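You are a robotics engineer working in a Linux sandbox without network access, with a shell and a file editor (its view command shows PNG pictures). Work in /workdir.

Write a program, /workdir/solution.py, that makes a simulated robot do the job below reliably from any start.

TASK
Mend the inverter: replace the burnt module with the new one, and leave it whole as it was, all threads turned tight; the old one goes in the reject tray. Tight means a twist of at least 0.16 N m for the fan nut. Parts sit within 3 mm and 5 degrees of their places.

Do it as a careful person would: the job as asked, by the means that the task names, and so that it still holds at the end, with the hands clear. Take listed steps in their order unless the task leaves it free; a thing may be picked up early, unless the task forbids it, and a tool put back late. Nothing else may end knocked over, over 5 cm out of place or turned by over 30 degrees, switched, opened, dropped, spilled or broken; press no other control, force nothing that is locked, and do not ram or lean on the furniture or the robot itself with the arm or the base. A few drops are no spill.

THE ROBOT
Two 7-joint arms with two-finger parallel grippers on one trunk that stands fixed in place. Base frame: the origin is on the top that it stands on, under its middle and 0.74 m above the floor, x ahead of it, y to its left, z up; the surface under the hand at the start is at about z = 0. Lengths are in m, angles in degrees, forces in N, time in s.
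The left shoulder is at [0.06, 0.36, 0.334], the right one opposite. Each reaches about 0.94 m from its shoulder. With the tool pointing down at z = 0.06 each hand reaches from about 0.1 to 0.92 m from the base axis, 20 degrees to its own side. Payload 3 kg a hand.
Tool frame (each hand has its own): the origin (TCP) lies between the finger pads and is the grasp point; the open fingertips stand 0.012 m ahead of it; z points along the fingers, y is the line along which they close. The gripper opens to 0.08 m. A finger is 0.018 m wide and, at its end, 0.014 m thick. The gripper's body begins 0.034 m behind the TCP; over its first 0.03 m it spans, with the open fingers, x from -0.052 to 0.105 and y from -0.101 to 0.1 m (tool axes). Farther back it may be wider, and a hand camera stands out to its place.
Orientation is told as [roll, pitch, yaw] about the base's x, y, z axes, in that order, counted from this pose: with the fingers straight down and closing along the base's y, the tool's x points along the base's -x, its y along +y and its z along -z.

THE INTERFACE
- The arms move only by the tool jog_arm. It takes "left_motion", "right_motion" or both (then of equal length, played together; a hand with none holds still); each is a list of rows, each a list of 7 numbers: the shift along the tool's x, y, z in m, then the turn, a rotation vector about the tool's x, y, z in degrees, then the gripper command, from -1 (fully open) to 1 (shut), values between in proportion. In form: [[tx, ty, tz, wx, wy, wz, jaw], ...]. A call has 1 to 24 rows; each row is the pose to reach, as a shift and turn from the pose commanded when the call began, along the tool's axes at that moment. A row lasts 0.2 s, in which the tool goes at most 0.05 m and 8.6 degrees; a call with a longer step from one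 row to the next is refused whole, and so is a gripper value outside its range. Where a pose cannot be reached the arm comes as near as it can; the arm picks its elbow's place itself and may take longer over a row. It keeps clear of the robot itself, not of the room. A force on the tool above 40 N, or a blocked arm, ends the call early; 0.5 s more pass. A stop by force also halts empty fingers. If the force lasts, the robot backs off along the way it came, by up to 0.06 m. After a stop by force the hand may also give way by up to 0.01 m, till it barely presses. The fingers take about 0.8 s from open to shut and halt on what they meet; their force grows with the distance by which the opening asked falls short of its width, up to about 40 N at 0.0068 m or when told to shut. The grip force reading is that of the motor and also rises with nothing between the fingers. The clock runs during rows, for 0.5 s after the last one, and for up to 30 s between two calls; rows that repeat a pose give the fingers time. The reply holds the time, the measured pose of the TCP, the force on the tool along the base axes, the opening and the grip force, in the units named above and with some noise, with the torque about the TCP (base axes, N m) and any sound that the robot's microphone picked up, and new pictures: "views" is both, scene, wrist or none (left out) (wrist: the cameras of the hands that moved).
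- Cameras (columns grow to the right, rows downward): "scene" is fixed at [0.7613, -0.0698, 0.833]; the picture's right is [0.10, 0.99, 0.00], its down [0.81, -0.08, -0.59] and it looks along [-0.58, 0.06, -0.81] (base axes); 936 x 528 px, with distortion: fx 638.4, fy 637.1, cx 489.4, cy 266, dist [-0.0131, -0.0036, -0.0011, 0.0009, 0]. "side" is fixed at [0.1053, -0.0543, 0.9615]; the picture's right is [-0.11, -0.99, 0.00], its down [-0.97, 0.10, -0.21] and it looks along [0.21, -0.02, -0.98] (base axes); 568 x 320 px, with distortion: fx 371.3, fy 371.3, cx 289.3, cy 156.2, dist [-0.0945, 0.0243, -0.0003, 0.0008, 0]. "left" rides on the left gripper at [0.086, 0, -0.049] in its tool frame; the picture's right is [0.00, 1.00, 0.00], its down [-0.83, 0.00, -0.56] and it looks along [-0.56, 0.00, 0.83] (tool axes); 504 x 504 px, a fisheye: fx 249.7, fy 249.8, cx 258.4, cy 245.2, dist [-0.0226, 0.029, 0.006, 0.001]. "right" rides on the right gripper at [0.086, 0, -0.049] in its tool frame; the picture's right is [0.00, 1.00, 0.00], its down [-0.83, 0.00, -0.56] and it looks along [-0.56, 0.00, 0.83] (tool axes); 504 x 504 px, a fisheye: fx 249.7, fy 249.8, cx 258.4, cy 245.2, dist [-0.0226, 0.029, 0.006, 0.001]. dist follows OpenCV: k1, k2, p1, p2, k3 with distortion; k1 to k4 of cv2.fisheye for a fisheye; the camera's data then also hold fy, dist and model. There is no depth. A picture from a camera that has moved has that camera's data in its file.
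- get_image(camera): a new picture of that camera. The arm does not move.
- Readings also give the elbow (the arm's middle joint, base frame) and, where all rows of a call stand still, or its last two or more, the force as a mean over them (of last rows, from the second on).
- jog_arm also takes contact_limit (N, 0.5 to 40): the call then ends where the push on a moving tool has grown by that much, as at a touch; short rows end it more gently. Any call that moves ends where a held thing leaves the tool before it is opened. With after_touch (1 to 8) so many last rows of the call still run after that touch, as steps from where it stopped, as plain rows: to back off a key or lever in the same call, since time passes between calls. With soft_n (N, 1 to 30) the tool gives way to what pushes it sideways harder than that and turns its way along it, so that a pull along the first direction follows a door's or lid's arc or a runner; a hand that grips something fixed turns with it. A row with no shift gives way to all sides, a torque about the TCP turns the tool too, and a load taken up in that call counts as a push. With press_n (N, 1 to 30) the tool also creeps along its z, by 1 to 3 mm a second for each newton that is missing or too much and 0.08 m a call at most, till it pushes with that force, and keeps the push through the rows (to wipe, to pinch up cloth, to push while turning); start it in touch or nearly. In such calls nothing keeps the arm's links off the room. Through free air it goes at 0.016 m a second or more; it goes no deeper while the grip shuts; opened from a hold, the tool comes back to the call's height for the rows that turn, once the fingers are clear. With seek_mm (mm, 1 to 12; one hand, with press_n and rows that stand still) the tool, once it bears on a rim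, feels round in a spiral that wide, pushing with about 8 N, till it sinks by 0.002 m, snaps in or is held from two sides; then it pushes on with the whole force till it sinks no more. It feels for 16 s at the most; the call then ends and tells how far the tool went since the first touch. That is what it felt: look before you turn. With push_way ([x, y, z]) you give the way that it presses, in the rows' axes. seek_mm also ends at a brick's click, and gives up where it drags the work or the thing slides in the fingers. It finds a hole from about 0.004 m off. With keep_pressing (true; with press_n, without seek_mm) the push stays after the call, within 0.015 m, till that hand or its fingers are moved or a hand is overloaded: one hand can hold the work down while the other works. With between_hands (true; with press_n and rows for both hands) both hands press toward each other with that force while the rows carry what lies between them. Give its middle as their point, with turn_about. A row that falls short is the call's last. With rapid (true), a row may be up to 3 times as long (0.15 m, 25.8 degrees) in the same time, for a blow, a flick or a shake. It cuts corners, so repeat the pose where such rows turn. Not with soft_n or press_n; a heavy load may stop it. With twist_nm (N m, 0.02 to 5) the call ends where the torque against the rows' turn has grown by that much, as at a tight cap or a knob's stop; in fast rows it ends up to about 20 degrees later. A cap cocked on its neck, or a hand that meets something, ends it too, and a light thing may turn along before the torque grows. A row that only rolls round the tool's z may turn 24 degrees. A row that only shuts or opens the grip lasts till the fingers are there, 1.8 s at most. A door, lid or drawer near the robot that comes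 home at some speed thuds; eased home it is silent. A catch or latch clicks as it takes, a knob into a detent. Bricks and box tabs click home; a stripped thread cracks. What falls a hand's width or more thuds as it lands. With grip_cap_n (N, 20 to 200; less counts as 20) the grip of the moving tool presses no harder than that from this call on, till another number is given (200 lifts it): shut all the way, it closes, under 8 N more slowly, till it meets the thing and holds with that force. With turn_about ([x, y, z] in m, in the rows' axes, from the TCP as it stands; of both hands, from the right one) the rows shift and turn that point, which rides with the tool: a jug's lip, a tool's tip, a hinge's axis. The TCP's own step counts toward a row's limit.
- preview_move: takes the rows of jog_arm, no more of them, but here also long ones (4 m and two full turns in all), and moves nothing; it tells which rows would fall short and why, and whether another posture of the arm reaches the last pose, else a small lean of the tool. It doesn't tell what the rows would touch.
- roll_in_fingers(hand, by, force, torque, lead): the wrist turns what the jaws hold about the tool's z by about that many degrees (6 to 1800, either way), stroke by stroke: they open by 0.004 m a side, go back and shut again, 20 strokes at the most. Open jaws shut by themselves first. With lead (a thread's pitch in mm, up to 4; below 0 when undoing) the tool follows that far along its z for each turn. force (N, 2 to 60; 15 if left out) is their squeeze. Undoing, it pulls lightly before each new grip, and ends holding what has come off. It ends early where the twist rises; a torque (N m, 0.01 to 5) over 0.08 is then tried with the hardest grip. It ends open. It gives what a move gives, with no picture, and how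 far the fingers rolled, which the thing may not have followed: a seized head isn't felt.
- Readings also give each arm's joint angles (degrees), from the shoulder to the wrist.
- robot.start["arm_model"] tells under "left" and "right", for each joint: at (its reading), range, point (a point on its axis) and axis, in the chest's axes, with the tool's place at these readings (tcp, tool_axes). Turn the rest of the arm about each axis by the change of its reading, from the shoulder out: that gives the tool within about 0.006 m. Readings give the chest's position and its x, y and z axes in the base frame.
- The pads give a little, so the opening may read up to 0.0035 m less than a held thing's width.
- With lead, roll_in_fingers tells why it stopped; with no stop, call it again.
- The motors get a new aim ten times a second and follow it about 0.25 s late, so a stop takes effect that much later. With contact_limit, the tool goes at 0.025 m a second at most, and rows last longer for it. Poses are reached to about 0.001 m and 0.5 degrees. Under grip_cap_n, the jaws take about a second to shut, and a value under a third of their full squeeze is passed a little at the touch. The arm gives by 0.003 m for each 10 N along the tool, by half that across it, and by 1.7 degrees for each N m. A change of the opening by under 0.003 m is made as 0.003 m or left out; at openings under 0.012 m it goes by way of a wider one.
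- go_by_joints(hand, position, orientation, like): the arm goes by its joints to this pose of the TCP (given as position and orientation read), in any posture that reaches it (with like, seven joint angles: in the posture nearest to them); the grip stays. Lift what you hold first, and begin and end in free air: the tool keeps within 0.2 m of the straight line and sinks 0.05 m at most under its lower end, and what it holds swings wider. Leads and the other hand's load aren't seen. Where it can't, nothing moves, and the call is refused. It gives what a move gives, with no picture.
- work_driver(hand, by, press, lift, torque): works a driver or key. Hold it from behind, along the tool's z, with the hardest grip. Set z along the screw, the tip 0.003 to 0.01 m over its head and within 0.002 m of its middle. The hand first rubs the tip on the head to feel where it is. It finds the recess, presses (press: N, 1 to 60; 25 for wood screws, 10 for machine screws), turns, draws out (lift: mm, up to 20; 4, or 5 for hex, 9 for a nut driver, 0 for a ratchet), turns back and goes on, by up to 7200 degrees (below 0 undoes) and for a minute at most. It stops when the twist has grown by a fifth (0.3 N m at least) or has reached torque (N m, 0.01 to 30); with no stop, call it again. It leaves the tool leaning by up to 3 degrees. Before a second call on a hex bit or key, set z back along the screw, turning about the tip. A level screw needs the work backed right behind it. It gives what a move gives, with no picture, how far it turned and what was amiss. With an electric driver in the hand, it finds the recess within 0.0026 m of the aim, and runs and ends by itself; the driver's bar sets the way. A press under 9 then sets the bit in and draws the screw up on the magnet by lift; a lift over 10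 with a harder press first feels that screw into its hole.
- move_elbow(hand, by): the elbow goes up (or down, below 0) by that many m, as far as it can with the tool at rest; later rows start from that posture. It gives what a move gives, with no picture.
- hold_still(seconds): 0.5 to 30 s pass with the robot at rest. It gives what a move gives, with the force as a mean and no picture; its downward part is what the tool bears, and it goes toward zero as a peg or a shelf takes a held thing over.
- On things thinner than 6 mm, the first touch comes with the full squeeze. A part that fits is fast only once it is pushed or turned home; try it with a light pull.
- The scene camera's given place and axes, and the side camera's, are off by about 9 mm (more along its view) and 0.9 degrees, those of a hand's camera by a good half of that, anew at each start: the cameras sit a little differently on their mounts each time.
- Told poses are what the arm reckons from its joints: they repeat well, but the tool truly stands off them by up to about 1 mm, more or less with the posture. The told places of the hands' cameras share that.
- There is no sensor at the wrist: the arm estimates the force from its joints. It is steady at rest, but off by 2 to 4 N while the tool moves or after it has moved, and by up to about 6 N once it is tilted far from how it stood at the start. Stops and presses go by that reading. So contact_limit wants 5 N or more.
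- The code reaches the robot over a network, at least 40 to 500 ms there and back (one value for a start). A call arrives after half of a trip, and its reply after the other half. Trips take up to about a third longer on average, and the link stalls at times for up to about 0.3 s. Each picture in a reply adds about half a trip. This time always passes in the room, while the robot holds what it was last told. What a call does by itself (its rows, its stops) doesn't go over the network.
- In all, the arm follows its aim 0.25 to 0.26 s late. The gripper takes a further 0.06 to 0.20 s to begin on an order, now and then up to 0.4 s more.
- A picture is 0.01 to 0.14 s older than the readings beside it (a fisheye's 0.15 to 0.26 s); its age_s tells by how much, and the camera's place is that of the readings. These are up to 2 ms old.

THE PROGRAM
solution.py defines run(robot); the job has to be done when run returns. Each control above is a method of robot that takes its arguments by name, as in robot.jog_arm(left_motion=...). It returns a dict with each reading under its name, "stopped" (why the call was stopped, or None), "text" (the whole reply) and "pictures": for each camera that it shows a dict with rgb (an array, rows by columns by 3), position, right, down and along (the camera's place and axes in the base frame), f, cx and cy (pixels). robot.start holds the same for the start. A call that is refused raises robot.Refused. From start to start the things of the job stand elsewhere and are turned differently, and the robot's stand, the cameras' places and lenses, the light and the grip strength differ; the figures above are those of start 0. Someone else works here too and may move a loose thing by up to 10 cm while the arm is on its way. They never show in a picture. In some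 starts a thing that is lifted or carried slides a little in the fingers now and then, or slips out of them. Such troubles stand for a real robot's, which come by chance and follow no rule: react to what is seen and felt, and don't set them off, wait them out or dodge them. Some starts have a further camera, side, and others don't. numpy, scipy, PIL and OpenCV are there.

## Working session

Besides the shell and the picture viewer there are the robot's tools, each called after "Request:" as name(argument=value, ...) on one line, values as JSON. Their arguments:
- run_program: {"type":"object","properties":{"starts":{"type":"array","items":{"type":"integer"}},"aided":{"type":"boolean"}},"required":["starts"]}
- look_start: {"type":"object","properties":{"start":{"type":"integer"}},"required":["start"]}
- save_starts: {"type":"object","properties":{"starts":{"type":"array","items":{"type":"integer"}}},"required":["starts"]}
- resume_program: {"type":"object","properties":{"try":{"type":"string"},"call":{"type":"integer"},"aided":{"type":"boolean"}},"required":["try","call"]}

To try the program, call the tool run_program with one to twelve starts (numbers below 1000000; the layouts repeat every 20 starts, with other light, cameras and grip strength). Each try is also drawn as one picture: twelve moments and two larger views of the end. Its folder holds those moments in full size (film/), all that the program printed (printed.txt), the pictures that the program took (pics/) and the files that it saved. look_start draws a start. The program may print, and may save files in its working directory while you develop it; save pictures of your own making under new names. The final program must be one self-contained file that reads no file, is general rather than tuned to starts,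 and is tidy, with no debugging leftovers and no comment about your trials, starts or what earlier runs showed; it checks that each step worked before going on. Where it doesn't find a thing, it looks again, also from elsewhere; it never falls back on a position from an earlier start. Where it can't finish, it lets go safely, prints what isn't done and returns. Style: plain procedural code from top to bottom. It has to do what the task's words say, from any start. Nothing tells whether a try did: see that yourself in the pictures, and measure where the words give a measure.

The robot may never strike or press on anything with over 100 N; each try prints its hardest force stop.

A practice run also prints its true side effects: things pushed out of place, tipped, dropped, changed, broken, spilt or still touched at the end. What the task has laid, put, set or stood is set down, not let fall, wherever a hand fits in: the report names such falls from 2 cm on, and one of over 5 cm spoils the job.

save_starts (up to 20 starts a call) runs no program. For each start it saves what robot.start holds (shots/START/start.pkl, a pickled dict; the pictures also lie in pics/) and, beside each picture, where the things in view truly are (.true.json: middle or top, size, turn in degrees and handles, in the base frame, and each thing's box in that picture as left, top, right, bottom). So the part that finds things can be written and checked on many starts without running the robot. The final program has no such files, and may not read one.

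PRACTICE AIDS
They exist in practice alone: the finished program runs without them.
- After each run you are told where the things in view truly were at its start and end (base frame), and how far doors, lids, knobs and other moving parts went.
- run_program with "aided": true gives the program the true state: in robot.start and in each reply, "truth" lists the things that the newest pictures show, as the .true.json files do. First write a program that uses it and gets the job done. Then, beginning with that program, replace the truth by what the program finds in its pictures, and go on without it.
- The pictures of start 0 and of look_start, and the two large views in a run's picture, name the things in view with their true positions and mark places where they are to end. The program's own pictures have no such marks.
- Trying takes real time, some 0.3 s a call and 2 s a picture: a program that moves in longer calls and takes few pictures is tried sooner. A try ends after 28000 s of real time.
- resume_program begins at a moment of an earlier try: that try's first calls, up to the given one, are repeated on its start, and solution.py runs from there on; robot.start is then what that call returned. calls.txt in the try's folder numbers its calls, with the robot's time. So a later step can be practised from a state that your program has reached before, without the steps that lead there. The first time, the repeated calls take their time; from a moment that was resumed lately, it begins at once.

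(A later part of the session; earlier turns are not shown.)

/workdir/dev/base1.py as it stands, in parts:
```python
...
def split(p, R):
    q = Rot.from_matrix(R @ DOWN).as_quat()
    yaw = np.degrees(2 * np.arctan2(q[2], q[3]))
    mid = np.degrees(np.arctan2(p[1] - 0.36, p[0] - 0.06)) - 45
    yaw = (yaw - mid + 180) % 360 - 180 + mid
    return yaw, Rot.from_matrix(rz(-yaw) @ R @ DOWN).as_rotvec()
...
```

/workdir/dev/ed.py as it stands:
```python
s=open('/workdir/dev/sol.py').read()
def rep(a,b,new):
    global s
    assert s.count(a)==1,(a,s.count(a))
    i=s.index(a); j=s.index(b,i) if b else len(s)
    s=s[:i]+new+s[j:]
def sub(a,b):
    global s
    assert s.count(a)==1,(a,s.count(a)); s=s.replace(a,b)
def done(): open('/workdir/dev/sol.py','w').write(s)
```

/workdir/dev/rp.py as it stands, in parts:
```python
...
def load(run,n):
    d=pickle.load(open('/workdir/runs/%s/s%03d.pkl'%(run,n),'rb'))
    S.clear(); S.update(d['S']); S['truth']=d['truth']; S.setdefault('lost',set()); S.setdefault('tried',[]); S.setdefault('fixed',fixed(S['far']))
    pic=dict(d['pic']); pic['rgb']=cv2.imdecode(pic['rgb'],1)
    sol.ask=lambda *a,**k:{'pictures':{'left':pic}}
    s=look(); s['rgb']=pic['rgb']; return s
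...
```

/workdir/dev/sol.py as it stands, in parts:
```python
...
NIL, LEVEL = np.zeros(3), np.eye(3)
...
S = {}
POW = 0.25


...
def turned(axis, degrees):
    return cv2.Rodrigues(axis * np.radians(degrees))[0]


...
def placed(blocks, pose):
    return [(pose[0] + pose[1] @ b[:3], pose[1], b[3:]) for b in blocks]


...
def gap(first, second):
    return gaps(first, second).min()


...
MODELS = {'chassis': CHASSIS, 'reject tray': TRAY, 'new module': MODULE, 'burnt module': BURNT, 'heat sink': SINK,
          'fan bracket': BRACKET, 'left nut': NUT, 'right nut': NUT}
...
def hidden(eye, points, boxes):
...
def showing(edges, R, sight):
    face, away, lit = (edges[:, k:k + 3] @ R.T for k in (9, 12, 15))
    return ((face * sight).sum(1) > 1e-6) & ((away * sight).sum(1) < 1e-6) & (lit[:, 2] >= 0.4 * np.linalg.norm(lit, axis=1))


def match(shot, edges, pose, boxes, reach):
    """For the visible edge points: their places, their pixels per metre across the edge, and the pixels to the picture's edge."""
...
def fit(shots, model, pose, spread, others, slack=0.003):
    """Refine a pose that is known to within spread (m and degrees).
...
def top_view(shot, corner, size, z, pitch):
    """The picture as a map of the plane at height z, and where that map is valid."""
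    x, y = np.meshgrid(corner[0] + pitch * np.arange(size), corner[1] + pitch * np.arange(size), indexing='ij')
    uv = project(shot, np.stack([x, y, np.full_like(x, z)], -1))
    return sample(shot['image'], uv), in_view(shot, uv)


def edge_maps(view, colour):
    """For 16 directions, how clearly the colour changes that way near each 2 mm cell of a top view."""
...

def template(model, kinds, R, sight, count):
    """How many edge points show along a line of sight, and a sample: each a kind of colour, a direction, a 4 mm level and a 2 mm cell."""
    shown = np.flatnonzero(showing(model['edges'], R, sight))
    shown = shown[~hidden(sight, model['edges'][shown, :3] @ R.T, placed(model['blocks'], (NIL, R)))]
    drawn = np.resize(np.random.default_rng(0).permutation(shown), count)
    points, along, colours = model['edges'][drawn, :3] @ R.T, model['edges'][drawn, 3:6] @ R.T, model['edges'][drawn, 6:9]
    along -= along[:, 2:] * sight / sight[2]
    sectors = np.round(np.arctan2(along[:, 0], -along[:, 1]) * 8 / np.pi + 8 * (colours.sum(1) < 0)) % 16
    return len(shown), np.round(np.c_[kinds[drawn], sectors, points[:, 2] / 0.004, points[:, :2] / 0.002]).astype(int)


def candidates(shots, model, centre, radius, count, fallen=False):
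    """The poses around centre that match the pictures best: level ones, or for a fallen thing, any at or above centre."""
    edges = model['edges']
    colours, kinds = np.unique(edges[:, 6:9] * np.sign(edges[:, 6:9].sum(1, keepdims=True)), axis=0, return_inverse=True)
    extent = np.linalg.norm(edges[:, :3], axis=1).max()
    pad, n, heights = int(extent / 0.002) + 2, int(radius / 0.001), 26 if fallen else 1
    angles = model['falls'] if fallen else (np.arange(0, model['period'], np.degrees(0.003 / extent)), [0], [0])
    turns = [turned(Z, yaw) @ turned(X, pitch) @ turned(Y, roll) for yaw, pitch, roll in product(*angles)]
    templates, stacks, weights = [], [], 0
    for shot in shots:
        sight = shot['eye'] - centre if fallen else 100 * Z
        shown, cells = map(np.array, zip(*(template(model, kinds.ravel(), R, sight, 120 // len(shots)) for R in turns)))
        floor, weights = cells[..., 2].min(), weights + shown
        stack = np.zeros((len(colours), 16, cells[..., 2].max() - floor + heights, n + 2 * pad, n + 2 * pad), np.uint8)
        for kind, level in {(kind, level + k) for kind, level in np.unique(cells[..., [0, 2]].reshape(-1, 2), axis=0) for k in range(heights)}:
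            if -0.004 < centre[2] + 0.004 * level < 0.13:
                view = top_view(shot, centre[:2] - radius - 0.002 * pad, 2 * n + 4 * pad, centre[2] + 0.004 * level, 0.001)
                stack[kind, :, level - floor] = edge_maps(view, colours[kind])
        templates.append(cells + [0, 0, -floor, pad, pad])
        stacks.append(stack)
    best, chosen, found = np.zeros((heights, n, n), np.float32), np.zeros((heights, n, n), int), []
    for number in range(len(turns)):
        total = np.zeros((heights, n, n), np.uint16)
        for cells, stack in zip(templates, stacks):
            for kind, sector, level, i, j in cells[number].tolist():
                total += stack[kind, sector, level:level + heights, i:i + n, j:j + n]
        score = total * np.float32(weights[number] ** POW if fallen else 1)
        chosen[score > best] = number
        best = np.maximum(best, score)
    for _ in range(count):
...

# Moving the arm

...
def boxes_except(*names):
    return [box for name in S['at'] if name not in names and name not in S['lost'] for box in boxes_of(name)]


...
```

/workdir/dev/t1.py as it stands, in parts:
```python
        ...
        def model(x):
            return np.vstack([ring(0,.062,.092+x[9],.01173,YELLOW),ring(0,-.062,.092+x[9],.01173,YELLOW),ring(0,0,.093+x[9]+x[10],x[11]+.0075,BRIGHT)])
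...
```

View /workdir/view/a.png

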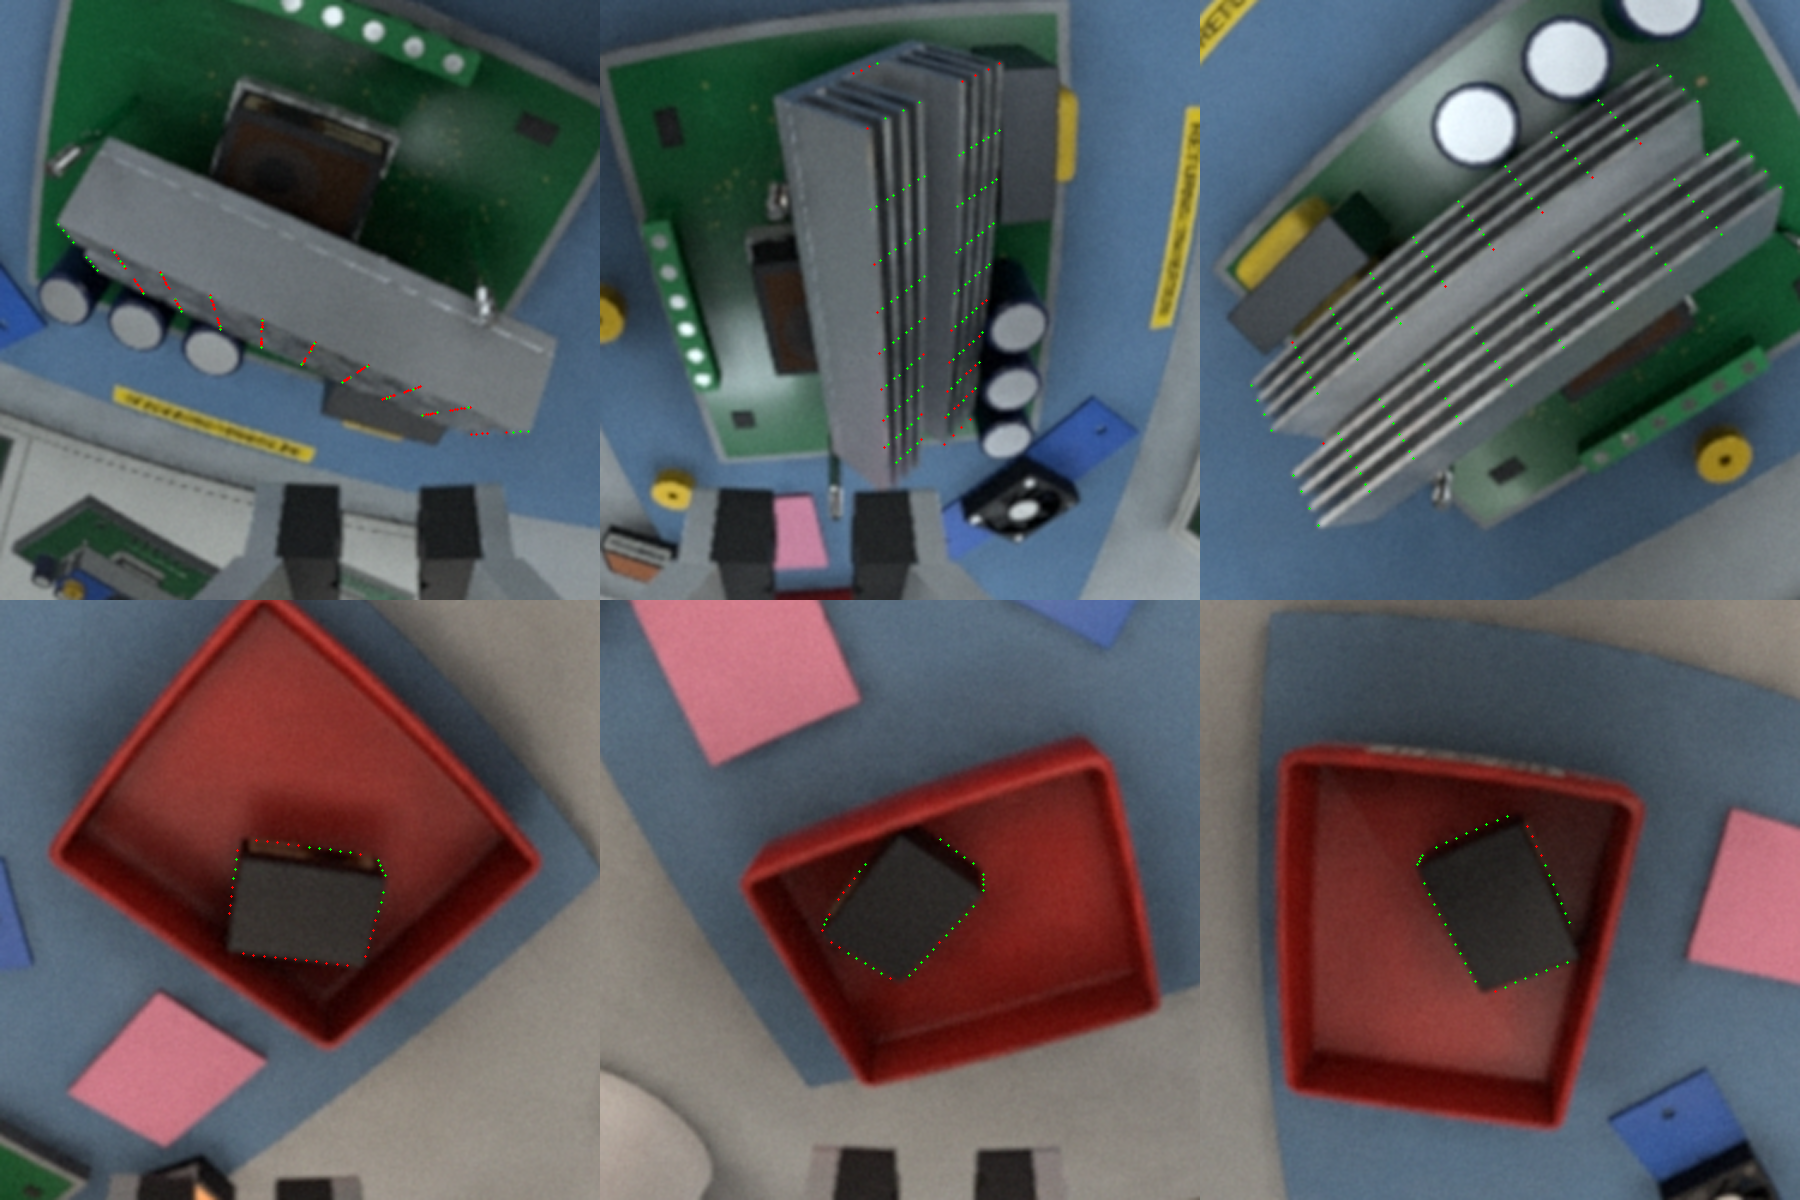

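```bash
cd /workdir/dev; cat > e1.py <<'EOF'
from ed import *
rep("def template(", "# Moving the arm", '''def template(model, kinds, R, sight, count):
    """How much of a thing shows along a line of sight, and some of these edge points.

    Each is a kind of colour, a direction, a 4 mm level and a 2 mm cell.
    """
    shown = np.flatnonzero(showing(model['edges'], R, sight))
    shown = shown[~hidden(sight, model['edges'][shown, :3] @ R.T, placed(model['blocks'], (NIL, R)))]
    amount = np.minimum(model['edges'][shown, 9:12] @ R.T @ sight / np.linalg.norm(sight), 0.6).sum()
    shown = np.resize(np.random.default_rng(0).permutation(shown), count)
    points, along, colours = model['edges'][shown, :3] @ R.T, model['edges'][shown, 3:6] @ R.T, model['edges'][shown, 6:9]
    along -= along[:, 2:] * sight / sight[2]
    sectors = np.round(np.arctan2(along[:, 0], -along[:, 1]) * 8 / np.pi + 8 * (colours.sum(1) < 0)) % 16
    return amount, np.round(np.c_[kinds[shown], sectors, points[:, 2] / 0.004, points[:, :2] / 0.002]).astype(int)


def candidates(shots, model, centre, radius, count, fallen=False):
    """The poses around centre that match the pictures best: level ones, or for a fallen thing, any at or above centre."""
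    edges = model['edges']
    colours, kinds = np.unique(edges[:, 6:9] * np.sign(edges[:, 6:9].sum(1, keepdims=True)), axis=0, return_inverse=True)
    extent = np.linalg.norm(edges[:, :3], axis=1).max()
    pad, n, heights = int(extent / 0.002) + 2, int(radius / 0.001), 26 if fallen else 1
    angles = model['falls'] if fallen else (np.arange(0, model['period'], np.degrees(0.003 / extent)), [0], [0])
    turns = [turned(Z, yaw) @ turned(X, pitch) @ turned(Y, roll) for yaw, pitch, roll in product(*angles)]
    views = []
    for shot in shots:
        sight = shot['eye'] - centre if fallen else 100 * Z
        amounts, cells = map(np.array, zip(*(template(model, kinds.ravel(), R, sight, 120 // len(shots)) for R in turns)))
        floor = cells[..., 2].min()
        stack = np.zeros((len(colours), 16, cells[..., 2].max() - floor + heights, n + 2 * pad, n + 2 * pad), np.uint8)
        for kind, level in {(kind, level + k) for kind, level in np.unique(cells[..., [0, 2]].reshape(-1, 2), axis=0) for k in range(heights)}:
            if -0.004 < centre[2] + 0.004 * level < 0.13:
                view = top_view(shot, centre[:2] - radius - 0.002 * pad, 2 * n + 4 * pad, centre[2] + 0.004 * level, 0.001)
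                stack[kind, :, level - floor] = edge_maps(view, colours[kind])
        views.append((np.float32(amounts ** POW[0]), cells + [0, 0, -floor, pad, pad], stack))
    best, chosen, found = np.full((heights, n, n), -np.inf, np.float32), np.zeros((heights, n, n), int), []
    for number in range(len(turns)):
        score = 0
        for weights, cells, stack in views:
            total = np.full(best.shape, -POW[1] * cells.shape[1], np.int16)
            for kind, sector, level, i, j in cells[number].tolist():
                total += stack[kind, sector, level:level + heights, i:i + n, j:j + n]
            score += weights[number] * total
        chosen[score > best] = number
        best = np.maximum(best, score)
    for _ in range(count):
        k, i, j = np.unravel_index(best.argmax(), best.shape)
        found.append((centre + [0.002 * i - radius, 0.002 * j - radius, 0.004 * k], turns[chosen[k, i, j]]))
        best[max(0, k - 2):k + 3, max(0, i - 2):i + 3, max(0, j - 2):j + 3] = -np.inf
    return found


''')
sub("POW = 0.25\n", "POW = [0.5, 40]\n")
done()
EOF
python3 e1.py; cat > t20.py <<'EOF'
from rp import *
CASES=[('026_start2',30,'heat sink',(.3501,.2095),(.35,.208,.023),0),('026_start15',34,'heat sink',(.3314,.1417),(.323,.147,.05),28),('026_start18',29,'heat sink',(.3098,.0267),(.334,.01,.061),42),
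('026_start13',26,'burnt module',(.3387,-.2407),(.319,-.252,.022),180),('026_start12',16,'fan bracket',(.3836,-.011),(.398,-.023,.047),130),('026_start5',16,'fan bracket',(.3845,-.0611),(.393,-.072,.046),137),
('026_start4',16,'fan bracket',(.3356,-.0106),(.342,-.044,.047),90)]
if __name__=='__main__':
  sol.POW[:]=eval(sys.argv[2])
  for run,n,name,place,p,tilt in [CASES[int(k)] for k in sys.argv[1]]:
    shots=[load(run,n+k) for k in range(3)]; model=MODELS[name]; others=boxes_except(name); t0=time.time()
    st=candidates(shots,model,np.r_[place,.007],.07,40,True); print(run,name,'%.0fs'%(time.time()-t0))
    for k,s in enumerate(st[:6]):
        t0=time.time(); f=fit(shots,model,s,np.array([.005,.005,.005,15,15,15]),others,.005)
        print('  ',((s[0]-p)*1e3).round(),Rot.from_matrix(s[1]).as_euler('ZXY',degrees=True).round(),'->',((f[0][0]-p)*1e3).round(),Rot.from_matrix(f[0][1]).as_euler('ZXY',degrees=True).round(),round(f[1],2),f[2]//3,'%.2fs'%(time.time()-t0), round(gap([(s[0], LEVEL, NIL)], others),3))
EOF
(timeout 560 python3 t20.py 23 "[0.5,40]" > /tmp/a.txt 2>&1 &  timeout 560 python3 t20.py 23 "[1,50]" > /tmp/b.txt 2>&1; wait); cut -c1-150 /tmp/a.txt /tmp/b.txt
```

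```text
026_start18 heat sink 70s
   [2. 3. 2.] [172.   0. -45.] -> [1. 3. 3.] [174.  -0. -48.] 0.25 -34 0.07s 0.019
   [-0. 17.  2.] [176. -10. -45.] -> [ 0. 15.  3.] [178.  -8. -41.] 0.61 121 0.06s 0.019
   [-0. 11.  2.] [-0.  0. 45.] -> [ 0. 13.  3.] [-2.  7. 41.] 0.59 113 0.05s 0.019
   [-0. -7.  2.] [-0.  0. 45.] -> [-0. -8.  1.] [-1.  6. 42.] 0.48 64 0.05s 0.019
   [ -0. -17.   2.] [-0. 10. 45.] -> [ -0. -13.  -1.] [-2.  8. 41.] 0.59 107 0.06s 0.019
   [  2.  -1. -10.] [176.   0. -45.] -> [ 2.  1. -6.] [175.  -1. -45.] 0.29 -21 0.05s 0.014
026_start13 burnt module 38s
   [ 2. -1. -3.] [ 135.  -22. -135.] -> [ 1. -1. -5.] [ 127.  -13. -129.] 0.47 17 0.04s 0.028
   [58.  5.  9.] [ -0.   0. 158.] -> [61.  8.  5.] [   0.    0. -180.] 0.38 5 0.04s 0.018
   [-10.  55.   1.] [  90.   -0. -112.] -> [-13.  54.   4.] [  89.    0. -119.] 0.38 8 0.04s 0.022
   [-22.   5.  17.] [  -0.    0. -157.] -> [-24.   8.   8.] [   3.   -5. -174.] 0.38 5 0.03s 0.019
   [-18.  55.   1.] [  90.   -0. -112.] -> [-15.  54.   4.] [  89.    1. -120.] 0.38 7 0.03s 0.022
   [-4. 55.  1.] [  90.   -0. -112.] -> [-5. 54.  4.] [  89.    1. -120.] 0.36 4 0.03s 0.022
026_start18 heat sink 69s
   [2. 3. 2.] [172.   0. -45.] -> [1. 3. 3.] [174.  -0. -48.] 0.25 -34 0.07s 0.019
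   [-0. 17.  2.] [176. -10. -45.] -> [ 0. 15.  3.] [178.  -8. -41.] 0.61 121 0.06s 0.019
   [  4.   5. -10.] [176.  10. -30.] -> [ 3.  4. -7.] [177.   6. -37.] 0.29 -21 0.07s 0.016
   [-0. 11.  2.] [-0.  0. 45.] -> [ 0. 13.  3.] [-2.  7. 41.] 0.59 113 0.06s 0.019
   [ 4. -9.  2.] [176. -20. -30.] -> [ 2. -8.  2.] [175. -16. -38.] 0.29 -17 0.06s 0.019
   [  2.  -1. -10.] [176.   0. -45.] -> [ 2.  1. -6.] [175.  -1. -45.] 0.29 -21 0.06s 0.014
026_start13 burnt module 43s
   [ 2. -1. -3.] [ 135.  -22. -135.] -> [ 1. -1. -5.] [ 127.  -13. -129.] 0.47 17 0.04s 0.028
   [52. 11.  9.] [ 90. -22.  -0.] -> [54. 15.  7.] [90.  1.  1.] 0.26 -15 0.04s 0.015
   [-22.   7.  21.] [-0.  0. 23.] -> [-24.   6.  20.] [-1.  7.  3.] 0.16 -38 0.04s 0.019
   [ -2.  -7. -11.] [ 120.   23. -135.] -> [ -2.  -5. -11.] [ 114.   26. -125.] 0.4 8 0.03s 0.034
   [-18.  55.   1.] [  90.   -0. -112.] -> [-15.  54.   4.] [  89.    1. -120.] 0.38 7 0.03s 0.022
   [-10.  55.   1.] [  90.   -0. -112.] -> [-13.  54.   4.] [  89.    0. -119.] 0.38 8 0.03s 0.022
```

```bash
cd /workdir; grep -n "fell short\|Mishap" runs/026_start17/printed.txt | head; grep -n "!!" runs/026_start17/log.txt | head -5; n=$(grep -n "!!" runs/026_start17/log.txt | grep "fell short" | head -1 | cut -d: -f1); sed -n "$((n-22)),$((n+6))p" runs/026_start17/log.txt | cut -c1-330
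```

```text
2:Mishap: the burnt module has slipped out of the fingers
3:Mishap: the hand fell short of its goal
4:Mishap: the heat sink is nowhere to be seen
6:Mishap: the heat sink is nowhere to be seen
319:!! reject the burnt module has slipped out of the fingers
462:!! pick_up_true the hand fell short of its goal
463:!! fit_part the hand fell short of its goal
721:!! pick_up_true the heat sink is nowhere to be seen
722:!! fit_part the heat sink is nowhere to be seen
>> fit_part ['heat sink']
>> pick_up_true ['heat sink']
>> choose_grasp ['heat sink']
  preview ['every row is in reach']
<< choose_grasp [0.0, 0.0, 12.0] y0.0 t180.0 | [0.0, 0.0, 12.0] y0.0 t180.0 0.0s
  grasp [301.0, 138.9, 35.8] lean -0 roll -0 wrist -2 rel -0 stance 0
310 t537 jog n7 [299.6, 138.7, 140.6] [0.1, 0.5, -89.8] F[0.2, -2.0, 1.9] T0.05 w66.1 0.0 [49,-14,-8,169,-5,26,-43] 
  shot 37
  see heat sink 0.016 True [0.97, 0.97, 0.76] [301.1, 139.4, 23.5] y0.2 t0.4 err [0.1, 0.4, 0.5] yaw 0.0 tilt 0 0.2s
312 t542 jog n17 [301.7, 138.6, 66.0] [0.1, 0.0, -89.7] F[0.3, 0.5, 0.9] T0.17 w66.1 0.1 [50,4,-7,168,3,8,-49] 
  shot 38
  see heat sink 0.016 False [0.1, 0.1, 0.03]  err [70.1, 0.4, 0.5] yaw 4.0 tilt 0 0.2s
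  see heat sink 0.14 True [0.98, 0.94, 0.9, 0.89] [231.3, 139.2, 23.2] y4.0 t0.1 err [0.3, 0.2, 0.2] yaw 4.0 tilt 0 0.5s
314 t545 jog n5 [301.2, 139.6, 140.2] [0.1, 0.0, -89.7] F[0.1, 0.1, -0.1] T0.0 w66.1 0.1 [53,-14,-12,169,-8,25,-42] 
>> choose_grasp ['heat sink']
  preview ['every row is in reach']
<< choose_grasp [0.0, 0.0, 12.0] y0.0 t180.0 | [0.0, 0.0, 12.0] y0.0 t180.0 0.1s
  grasp [231.2, 139.2, 35.2] lean -0 roll 0 wrist 11 rel -0 stance 0
316 t547 jog n3 [231.9, 138.8, 139.9] [-0.1, -0.5, -85.9] F[0.3, -2.0, 0.3] T0.05 w66.1 0.0 [96,-36,-61,174,-54,39,1] 
  shot 39
  see heat sink 0.016 True [0.94, 0.94, 0.71] [230.8, 139.3, 23.1] y4.0 t0.2 err [-0.2, 0.3, 0.1] yaw 4.0 tilt 0 0.2s
318 t550 jog n16 [231.6, 138.9, 110.3] [0.2, 0.0, -86.0] F[0.6, 0.1, 1.3] T0.04 w66.1 0.0 [100,-24,-65,174,-54,27,2] 
!! pick_up_true the hand fell short of its goal
!! fit_part the hand fell short of its goal
>> withdraw []
319 t551 jog n1 [231.5, 138.9, 110.3] [0.2, -0.1, -86.0] F[0.7, 0.1, 1.4] T0.03 w80.1 0.0 [100,-24,-65,174,-54,27,2] 
320 t552 jog n3 [231.1, 139.4, 130.0] [0.2, -0.1, -85.9] F[-0.1, -0.5, -0.3] T-0.05 w80.1 0.1 [97,-32,-63,174,-55,36,2] 
321 t553 jog n2 [231.2, 139.7, 140.3] [0.2, -0.1, -86.0] F[-0.5, -0.3, -0.8] T0.04 w80.1 0.1 [96,-36,-60,174,-54,39,1] 
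>> fit_part ['heat sink']
```

```bash
cd /workdir; cat dev/kin.py | head -60; cat dev/t16.py; cat dev/t10.py
```

```text
import numpy as np, pickle
from scipy.spatial.transform import Rotation as Rot
d = pickle.load(open('/workdir/shots/0/start.pkl', 'rb'))
AM = d['arm_model']; CH = np.array([0, 0, 0.334])
R0 = np.diag([-1.0, 1.0, -1.0])
def ori(roll=0.0, pitch=0.0, yaw=0.0):
    return Rot.from_euler('xyz', [roll, pitch, yaw], degrees=True).as_matrix() @ R0
def fk(h, q):
    m = AM[h]; R = np.eye(3); t = CH.copy(); P = []; A = []
    for i in range(7):
        p = np.array(m['point'][i]); a = np.array(m['axis'][i]); a = a / np.linalg.norm(a)
        P.append(R @ p + t); A.append(R @ a)
        Q = Rot.from_rotvec(a * np.radians(q[i] - m['at'][i])).as_matrix()
        t = t + R @ (p - Q @ p); R = R @ Q
    return R @ np.array(m['tcp']) + t, R @ np.array(m['tool_axes']).T, np.array(P), np.array(A)
def ik(h, p, Rt, q, fix=None):
    q = np.array(q, float)
    for _ in range(60):
        x, R, P, A = fk(h, q)
        e = np.r_[p - x, Rot.from_matrix(Rt @ R.T).as_rotvec()]
        J = np.vstack([np.cross(A, x - P).T, A.T])
        if fix is not None: J[:, fix] = 0
        dq = J.T @ np.linalg.solve(J @ J.T + 1e-5 * np.eye(6), e)
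        q += np.degrees(dq) * min(1, 0.3 / max(1e-9, np.abs(dq).max()))
        if np.linalg.norm(e) < 1e-5: break
    return q, np.linalg.norm(e)
if __name__ == '__main__':
    for h, pts in (('right', [([0.3, -0.27, 0.035], 45), ([0.237, -0.37, 0.035], 45), ([0.26, -0.37, 0.035], 90), ([0.272, -0.095, 0.035], -19), ([0.13, -0.222, 0.03], -23), ([0.113, -0.096, 0.03], -17), ([0.254, 0.045, 0.049], 90)]), ('left', [([0.254, 0.107, 0.09], -90), ([0.244, 0.245, 0.035], -90), ([0.13, -0.222, 0.03], -23)])):
        for p, yaw in pts:
            for q3 in (0, 40, -40):
                s = np.array(AM[h]['at']); s[2] = q3; s[1] = 10
                az = np.degrees(np.arctan2(p[1] - AM[h]['point'][0][1], p[0] - 0.06))
                s[0] = (az if h == 'right' else -az) - q3
                q, e = ik(h, np.array(p), ori(0, 0, yaw), s, fix=2)
                print(h, p, yaw, q.round(0), '%.4f' % e, fk(h, q)[2][3].round(3))
from rp import *
cases=[('13','new module',8,(0.395,-0.109,0.018),0),('13','left nut',13,(.354,.107,.09),0),('13','right nut',18,(.307,-.044,.029),0),('13','fan bracket',23,(.347,.019,.091),5),
('14','left nut',10,(.325,.128,.015),0),('14','right nut',15,(.294,-.154,.019),90),('14','fan bracket',20,(.344,-.009,.069),53),('3','new module',8,(.287,-.075,.026),18),('3','left nut',13,(.21,.077,.015),180),
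('3','right nut',18,(.26,-.024,.029),0),('3','fan bracket',23,(.301,.022,.091),5),('7','new module',8,(.268,-.164,.022),8),('7','left nut',13,(.354,.057,.09),0),('7','right nut',18,(.409,-.242,.015),0)]
sol.straighten=lambda:None
def prep(st,n):
    shots=[load('024_start'+st,n+k) for k in range(3)]; it=iter(shots); sol.look_from=lambda v:next(it)
    S['at']={k:v for k,v in S['at'].items() if k in S['fitted'] or k in('chassis','reject tray')}
    S['held']=None
if sys.argv[1]=='true':
  for st,name,n,p,tilt in cases:
    prep(st,n); p=np.array(p); t0=time.time(); pose,sup=examine(name,p+[.02,-.02,0]); t1=time.time()
    S['at'][name]=pose; ch=choose_grasp(name); t2=time.time()
    out='none'
    if ch:
        g,a=ch; goal=compose(where(name),a); M=goal[1]@DOWN
        out='lean %.0f roll %.0f wrist %.0f rel %.0f tcp z %.1f stance %.0f room %.1f'%(lean_of(M),np.degrees(np.arcsin(M[2,1])),wrist_turn(goal),lean_of(g[1]@DOWN),goal[0][2]*1e3,tilt_of(stance(g)),1e3*gap(placed(hand_blocks(opening_for(MODELS[name],g)),goal),obstacles(name)))
        S['held']=name; S['grip']=inverse(g)
        try: sp=free_spot(name); out+=' spot %s'%sp[0].round(3)
        except Trouble as e: out+=' NO SPOT'
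    print(st,name,tilt,np.round((pose[0]-p)*1e3),round(tilt_of(pose[1])),round(sup),'%.0fs %.1fs %.1fs'%(t1-t0,t2-t1,time.time()-t2),out,flush=True)
else:
  for st,_,n,p,tilt in cases[1:4]+cases[6:7]+cases[9:10]+cases[12:]:
    for name in ('new module','left nut'):
        prep(st,n); c=np.array(S['reading']['left_position']); S['fitted'].discard('burnt module'); S['at'].pop('burnt module')
        pose,sup=examine(name,c); print(st,n,name,pose and pose[0].round(3),round(sup),[(t['name'],t['centre']) for t in S['truth'] if pose and 'centre' in t and np.linalg.norm(t['centre']-pose[0])<.01],flush=True)
from rp import *
import json,glob
for st in range(20):
    T={}
    for f in glob.glob(f'/workdir/shots/{st}/pics/*.true.json'):
        j=json.load(open(f)); j=j if isinstance(j,list) else j.get('things',j)
        for t in j:
            if 'centre' in t: T.setdefault(t['name'],t)
    S.clear(); S.update(opening=0.08, mount=np.zeros(6), at={}, held=None, grip=None, spots={}, blocked=[], lost=set(),tried=[], strokes={}, fitted={'burnt module', 'heat sink', 'fan bracket', *NUTS})
    S['reading']=pickle.load(open(f'/workdir/shots/{st}/start.pkl','rb'))
    c=np.r_[T['fan bracket']['centre'][:2],0]; S['at']['chassis']=c,LEVEL
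    S['at'].update({p:seat(p) for p in S['fitted']}); S['at']['reject tray']=c+[-.017,-.315,.023],LEVEL
    t=T['new module']; R=turned(Y,-t['tilt'])@turned(Z,t['yaw']+90); S['at']['new module']=np.array(t['centre']),R
    x,y=np.meshgrid(.005*np.arange(200),.005*np.arange(200)-.5,indexing='ij'); u,v=x-c[0],y-c[1]
    m=(u>-.125)&(u<.171)&(abs(v)<.388)&~((abs(u+.047)<.042)&(abs(v+.175)<.047))
    S['mat']=np.uint8(m); S['far']=c[0]+.203; S['fixed']=fixed(S['far']); out=[]; t0=time.time()
    for name in ('heat sink','fan bracket',*NUTS):
        try: p=free_spot(name); out.append('%s %d'%((p[0]-c)[:2].round(2),yaw_of(p[1]).round()))
        except Trouble as e: out.append('NONE')
    for n,p in S['spots'].items(): S['at'][n]=p; S['fitted'].discard(n)
    S['fitted'].discard('burnt module'); S['at'].pop('burnt module')
    res=[]
    for name in ('new module','heat sink','fan bracket',*NUTS):
        ch=choose_grasp(name)
        if not ch: res.append('NOGRASP'); continue
        g,a=ch; goal=compose(where(name),a); M=goal[1]@DOWN
        S['grip']=inverse(g); ok=held_true(name)
        res.append('%s l%.0f w%.0f r%.0f'%('T' if ok else 'regrasp',lean_of(M),wrist_turn(goal),1e3*gap(placed(hand_blocks(opening_for(MODELS[name],g)),goal),obstacles(name))))
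        if not ok:
            S['held']=name; S['reading']['left_gripper_width']=.04
            try: p=free_spot(name); res.append('->%s'%(p[0]-c)[:2].round(2))
            except Trouble: res.append('NOSPOT')
            S['held']=None
    print(st,c[:2],out,res,'%.1fs'%(time.time()-t0),flush=True)
```

```bash
cd /workdir; cat > dev/t22.py <<'EOF'
import glob,re,sys,numpy as np,collections
R=collections.defaultdict(list)
pat=re.compile(r'^\d+ t\d+ jog n\d+ \[([^\]]*)\] \[[^\]]*\] F\[([^\]]*)\]')
for f in sorted(sum([glob.glob(f'runs/{r}_start*/log.txt') for r in sys.argv[1:]],[])):
    L=open(f).read().split('\n'); ctx=''; prev=None
    for i,l in enumerate(L):
        if l.startswith('>> ') and l.split()[1] in('take_off','run_down','start_nut','press_home'): ctx=l.split()[1]
        m=pat.match(l)
        if m: prev=m
        if l.startswith('>> holds_on') and i+3<len(L):
            a,b=pat.match(L[i+1]),pat.match(L[i+2])
            if not(a and b and L[i+3].startswith('<<')): continue
            z=lambda m:float(m[1].split(',')[2]); F=lambda m:float(m[2].split(',')[2])
            res=L[i+3].split()[2]
            R[ctx,res].append((round(z(a)-z(prev),1),round(F(a)-F(prev),1),F(a),round(F(a)-F(b),1),f.split('/')[1]))
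            if ctx=='start_nut' and res=='True': ctx='run_down'
for k,v in R.items():
    a=np.array([x[:4] for x in v]); print(k,len(v)); print('  pct',np.percentile(a,[0,10,50,90,100],axis=0).T.round(1).tolist())
    v.sort(key=lambda x:x[0],reverse=k[1]=='True'); print('  ',v[:6])
EOF
python3 dev/t22.py 021 022 023 024 025 026
```

```text
('take_off', 'True') 148
  pct [[-0.2, 0.0, 0.0, 0.1, 1.6], [-12.2, -9.9, -8.6, -6.0, -1.2], [-13.1, -9.9, -7.2, -4.7, -0.3], [-12.0, -9.8, -7.9, -5.6, -1.5]]
   [(1.6, -3.7, -0.7, -1.5, '025_start9'), (1.5, -5.6, -1.6, -4.2, '026_start12'), (1.4, -1.2, -0.3, -1.7, '026_start18'), (0.3, -7.2, -6.7, -6.6, '023_start10'), (0.3, -9.2, -8.4, -8.3, '025_start0'), (0.3, -9.8, -9.8, -10.3, '025_start10')]
('take_off', 'False') 72
  pct [[1.7, 1.9, 2.6, 3.1, 3.7], [-5.4, -3.6, -0.8, 0.3, 1.1], [-2.5, -1.6, -0.2, 0.6, 1.0], [-8.2, -2.9, -0.9, 0.0, 0.9]]
   [(1.7, -2.3, 0.0, -1.5, '025_start10'), (1.7, -1.1, -2.0, -1.9, '026_start8'), (1.8, -1.6, 0.7, -0.6, '023_start10'), (1.9, -4.5, 0.5, -3.3, '021_start10'), (1.9, -2.9, -1.0, -2.8, '023_start16'), (1.9, -4.9, -1.1, -0.9, '025_start12')]
('start_nut', 'True') 31
  pct [[-0.3, -0.1, 0.0, 0.1, 0.1], [-15.3, -13.3, -8.6, -6.4, -5.5], [-13.9, -10.9, -7.8, -5.0, -1.4], [-14.9, -13.0, -8.3, -5.8, -5.4]]
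   [(0.1, -8.2, -6.3, -7.0, '023_start10'), (0.1, -11.0, -10.3, -11.2, '023_start2'), (0.1, -6.9, -6.7, -6.4, '025_start0'), (0.1, -15.3, -13.3, -14.9, '025_start11'), (0.1, -9.3, -6.3, -8.0, '025_start16'), (0.1, -7.0, -6.0, -6.2, '025_start3')]
('run_down', 'True') 31
  pct [[0.0, 0.0, 0.0, 0.5, 0.9], [-13.8, -11.8, -9.7, -7.0, -5.1], [-12.2, -11.2, -8.6, -5.8, -5.3], [-11.9, -11.3, -9.3, -7.6, -5.1]]
   [(0.9, -7.0, -6.4, -6.5, '026_start13'), (0.7, -8.5, -11.3, -8.1, '025_start9'), (0.5, -9.3, -8.1, -9.7, '023_start2'), (0.5, -9.6, -10.7, -9.7, '025_start11'), (0.2, -11.2, -10.3, -10.7, '023_start0'), (0.2, -8.2, -9.0, -8.4, '023_start2')]
('', 'True') 17
  pct [[0.0, 0.0, 0.0, 0.1, 0.1], [-12.4, -9.9, -8.6, -7.4, -6.1], [-11.2, -9.8, -8.3, -5.5, -3.9], [-11.3, -10.5, -8.5, -6.1, -5.7]]
   [(0.1, -8.0, -6.6, -5.7, '024_start13'), (0.1, -9.5, -9.1, -9.6, '024_start13'), (0.1, -8.6, -9.4, -8.5, '024_start14'), (0.1, -6.1, -6.0, -6.1, '024_start14'), (0.1, -10.6, -7.0, -10.5, '024_start3'), (0.1, -7.3, -7.2, -7.4, '024_start3')]
('', 'False') 8
  pct [[1.7, 2.2, 3.0, 3.1, 3.1], [-3.5, -1.7, -0.7, -0.1, -0.1], [-1.9, -1.3, -0.1, 1.1, 1.2], [-7.8, -3.4, -1.0, -0.2, 0.3]]
   [(1.7, -3.5, 1.1, -0.6, '024_start7'), (2.4, -0.1, -1.1, -1.5, '024_start14'), (2.5, -0.8, -0.8, -1.5, '024_start13'), (2.9, -0.5, 1.2, -0.6, '024_start3'), (3.0, -1.0, -1.9, -1.5, '024_start13'), (3.0, -0.6, 0.5, -0.4, '024_start14')]
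('press_home', 'True') 7
  pct [[0.0, 0.0, 0.0, 0.3, 0.8], [-10.2, -9.8, -8.4, -7.7, -7.7], [-13.6, -11.3, -8.0, -6.3, -6.1], [-8.3, -8.3, -7.7, -6.7, -6.3]]
   [(0.8, -9.5, -13.6, -7.9, '026_start8'), (0.0, -8.1, -8.3, -7.0, '026_start1'), (0.0, -7.7, -6.5, -8.3, '026_start13'), (0.0, -10.2, -9.7, -6.3, '026_start15'), (0.0, -8.4, -8.0, -7.7, '026_start17'), (0.0, -9.1, -6.5, -8.3, '026_start19')]
('run_down', 'False') 1
  pct [[1.8, 1.8, 1.8, 1.8, 1.8], [-7.3, -7.3, -7.3, -7.3, -7.3], [-4.5, -4.5, -4.5, -4.5, -4.5], [-6.7, -6.7, -6.7, -6.7, -6.7]]
   [(1.8, -7.3, -4.5, -6.7, '026_start19')]
```

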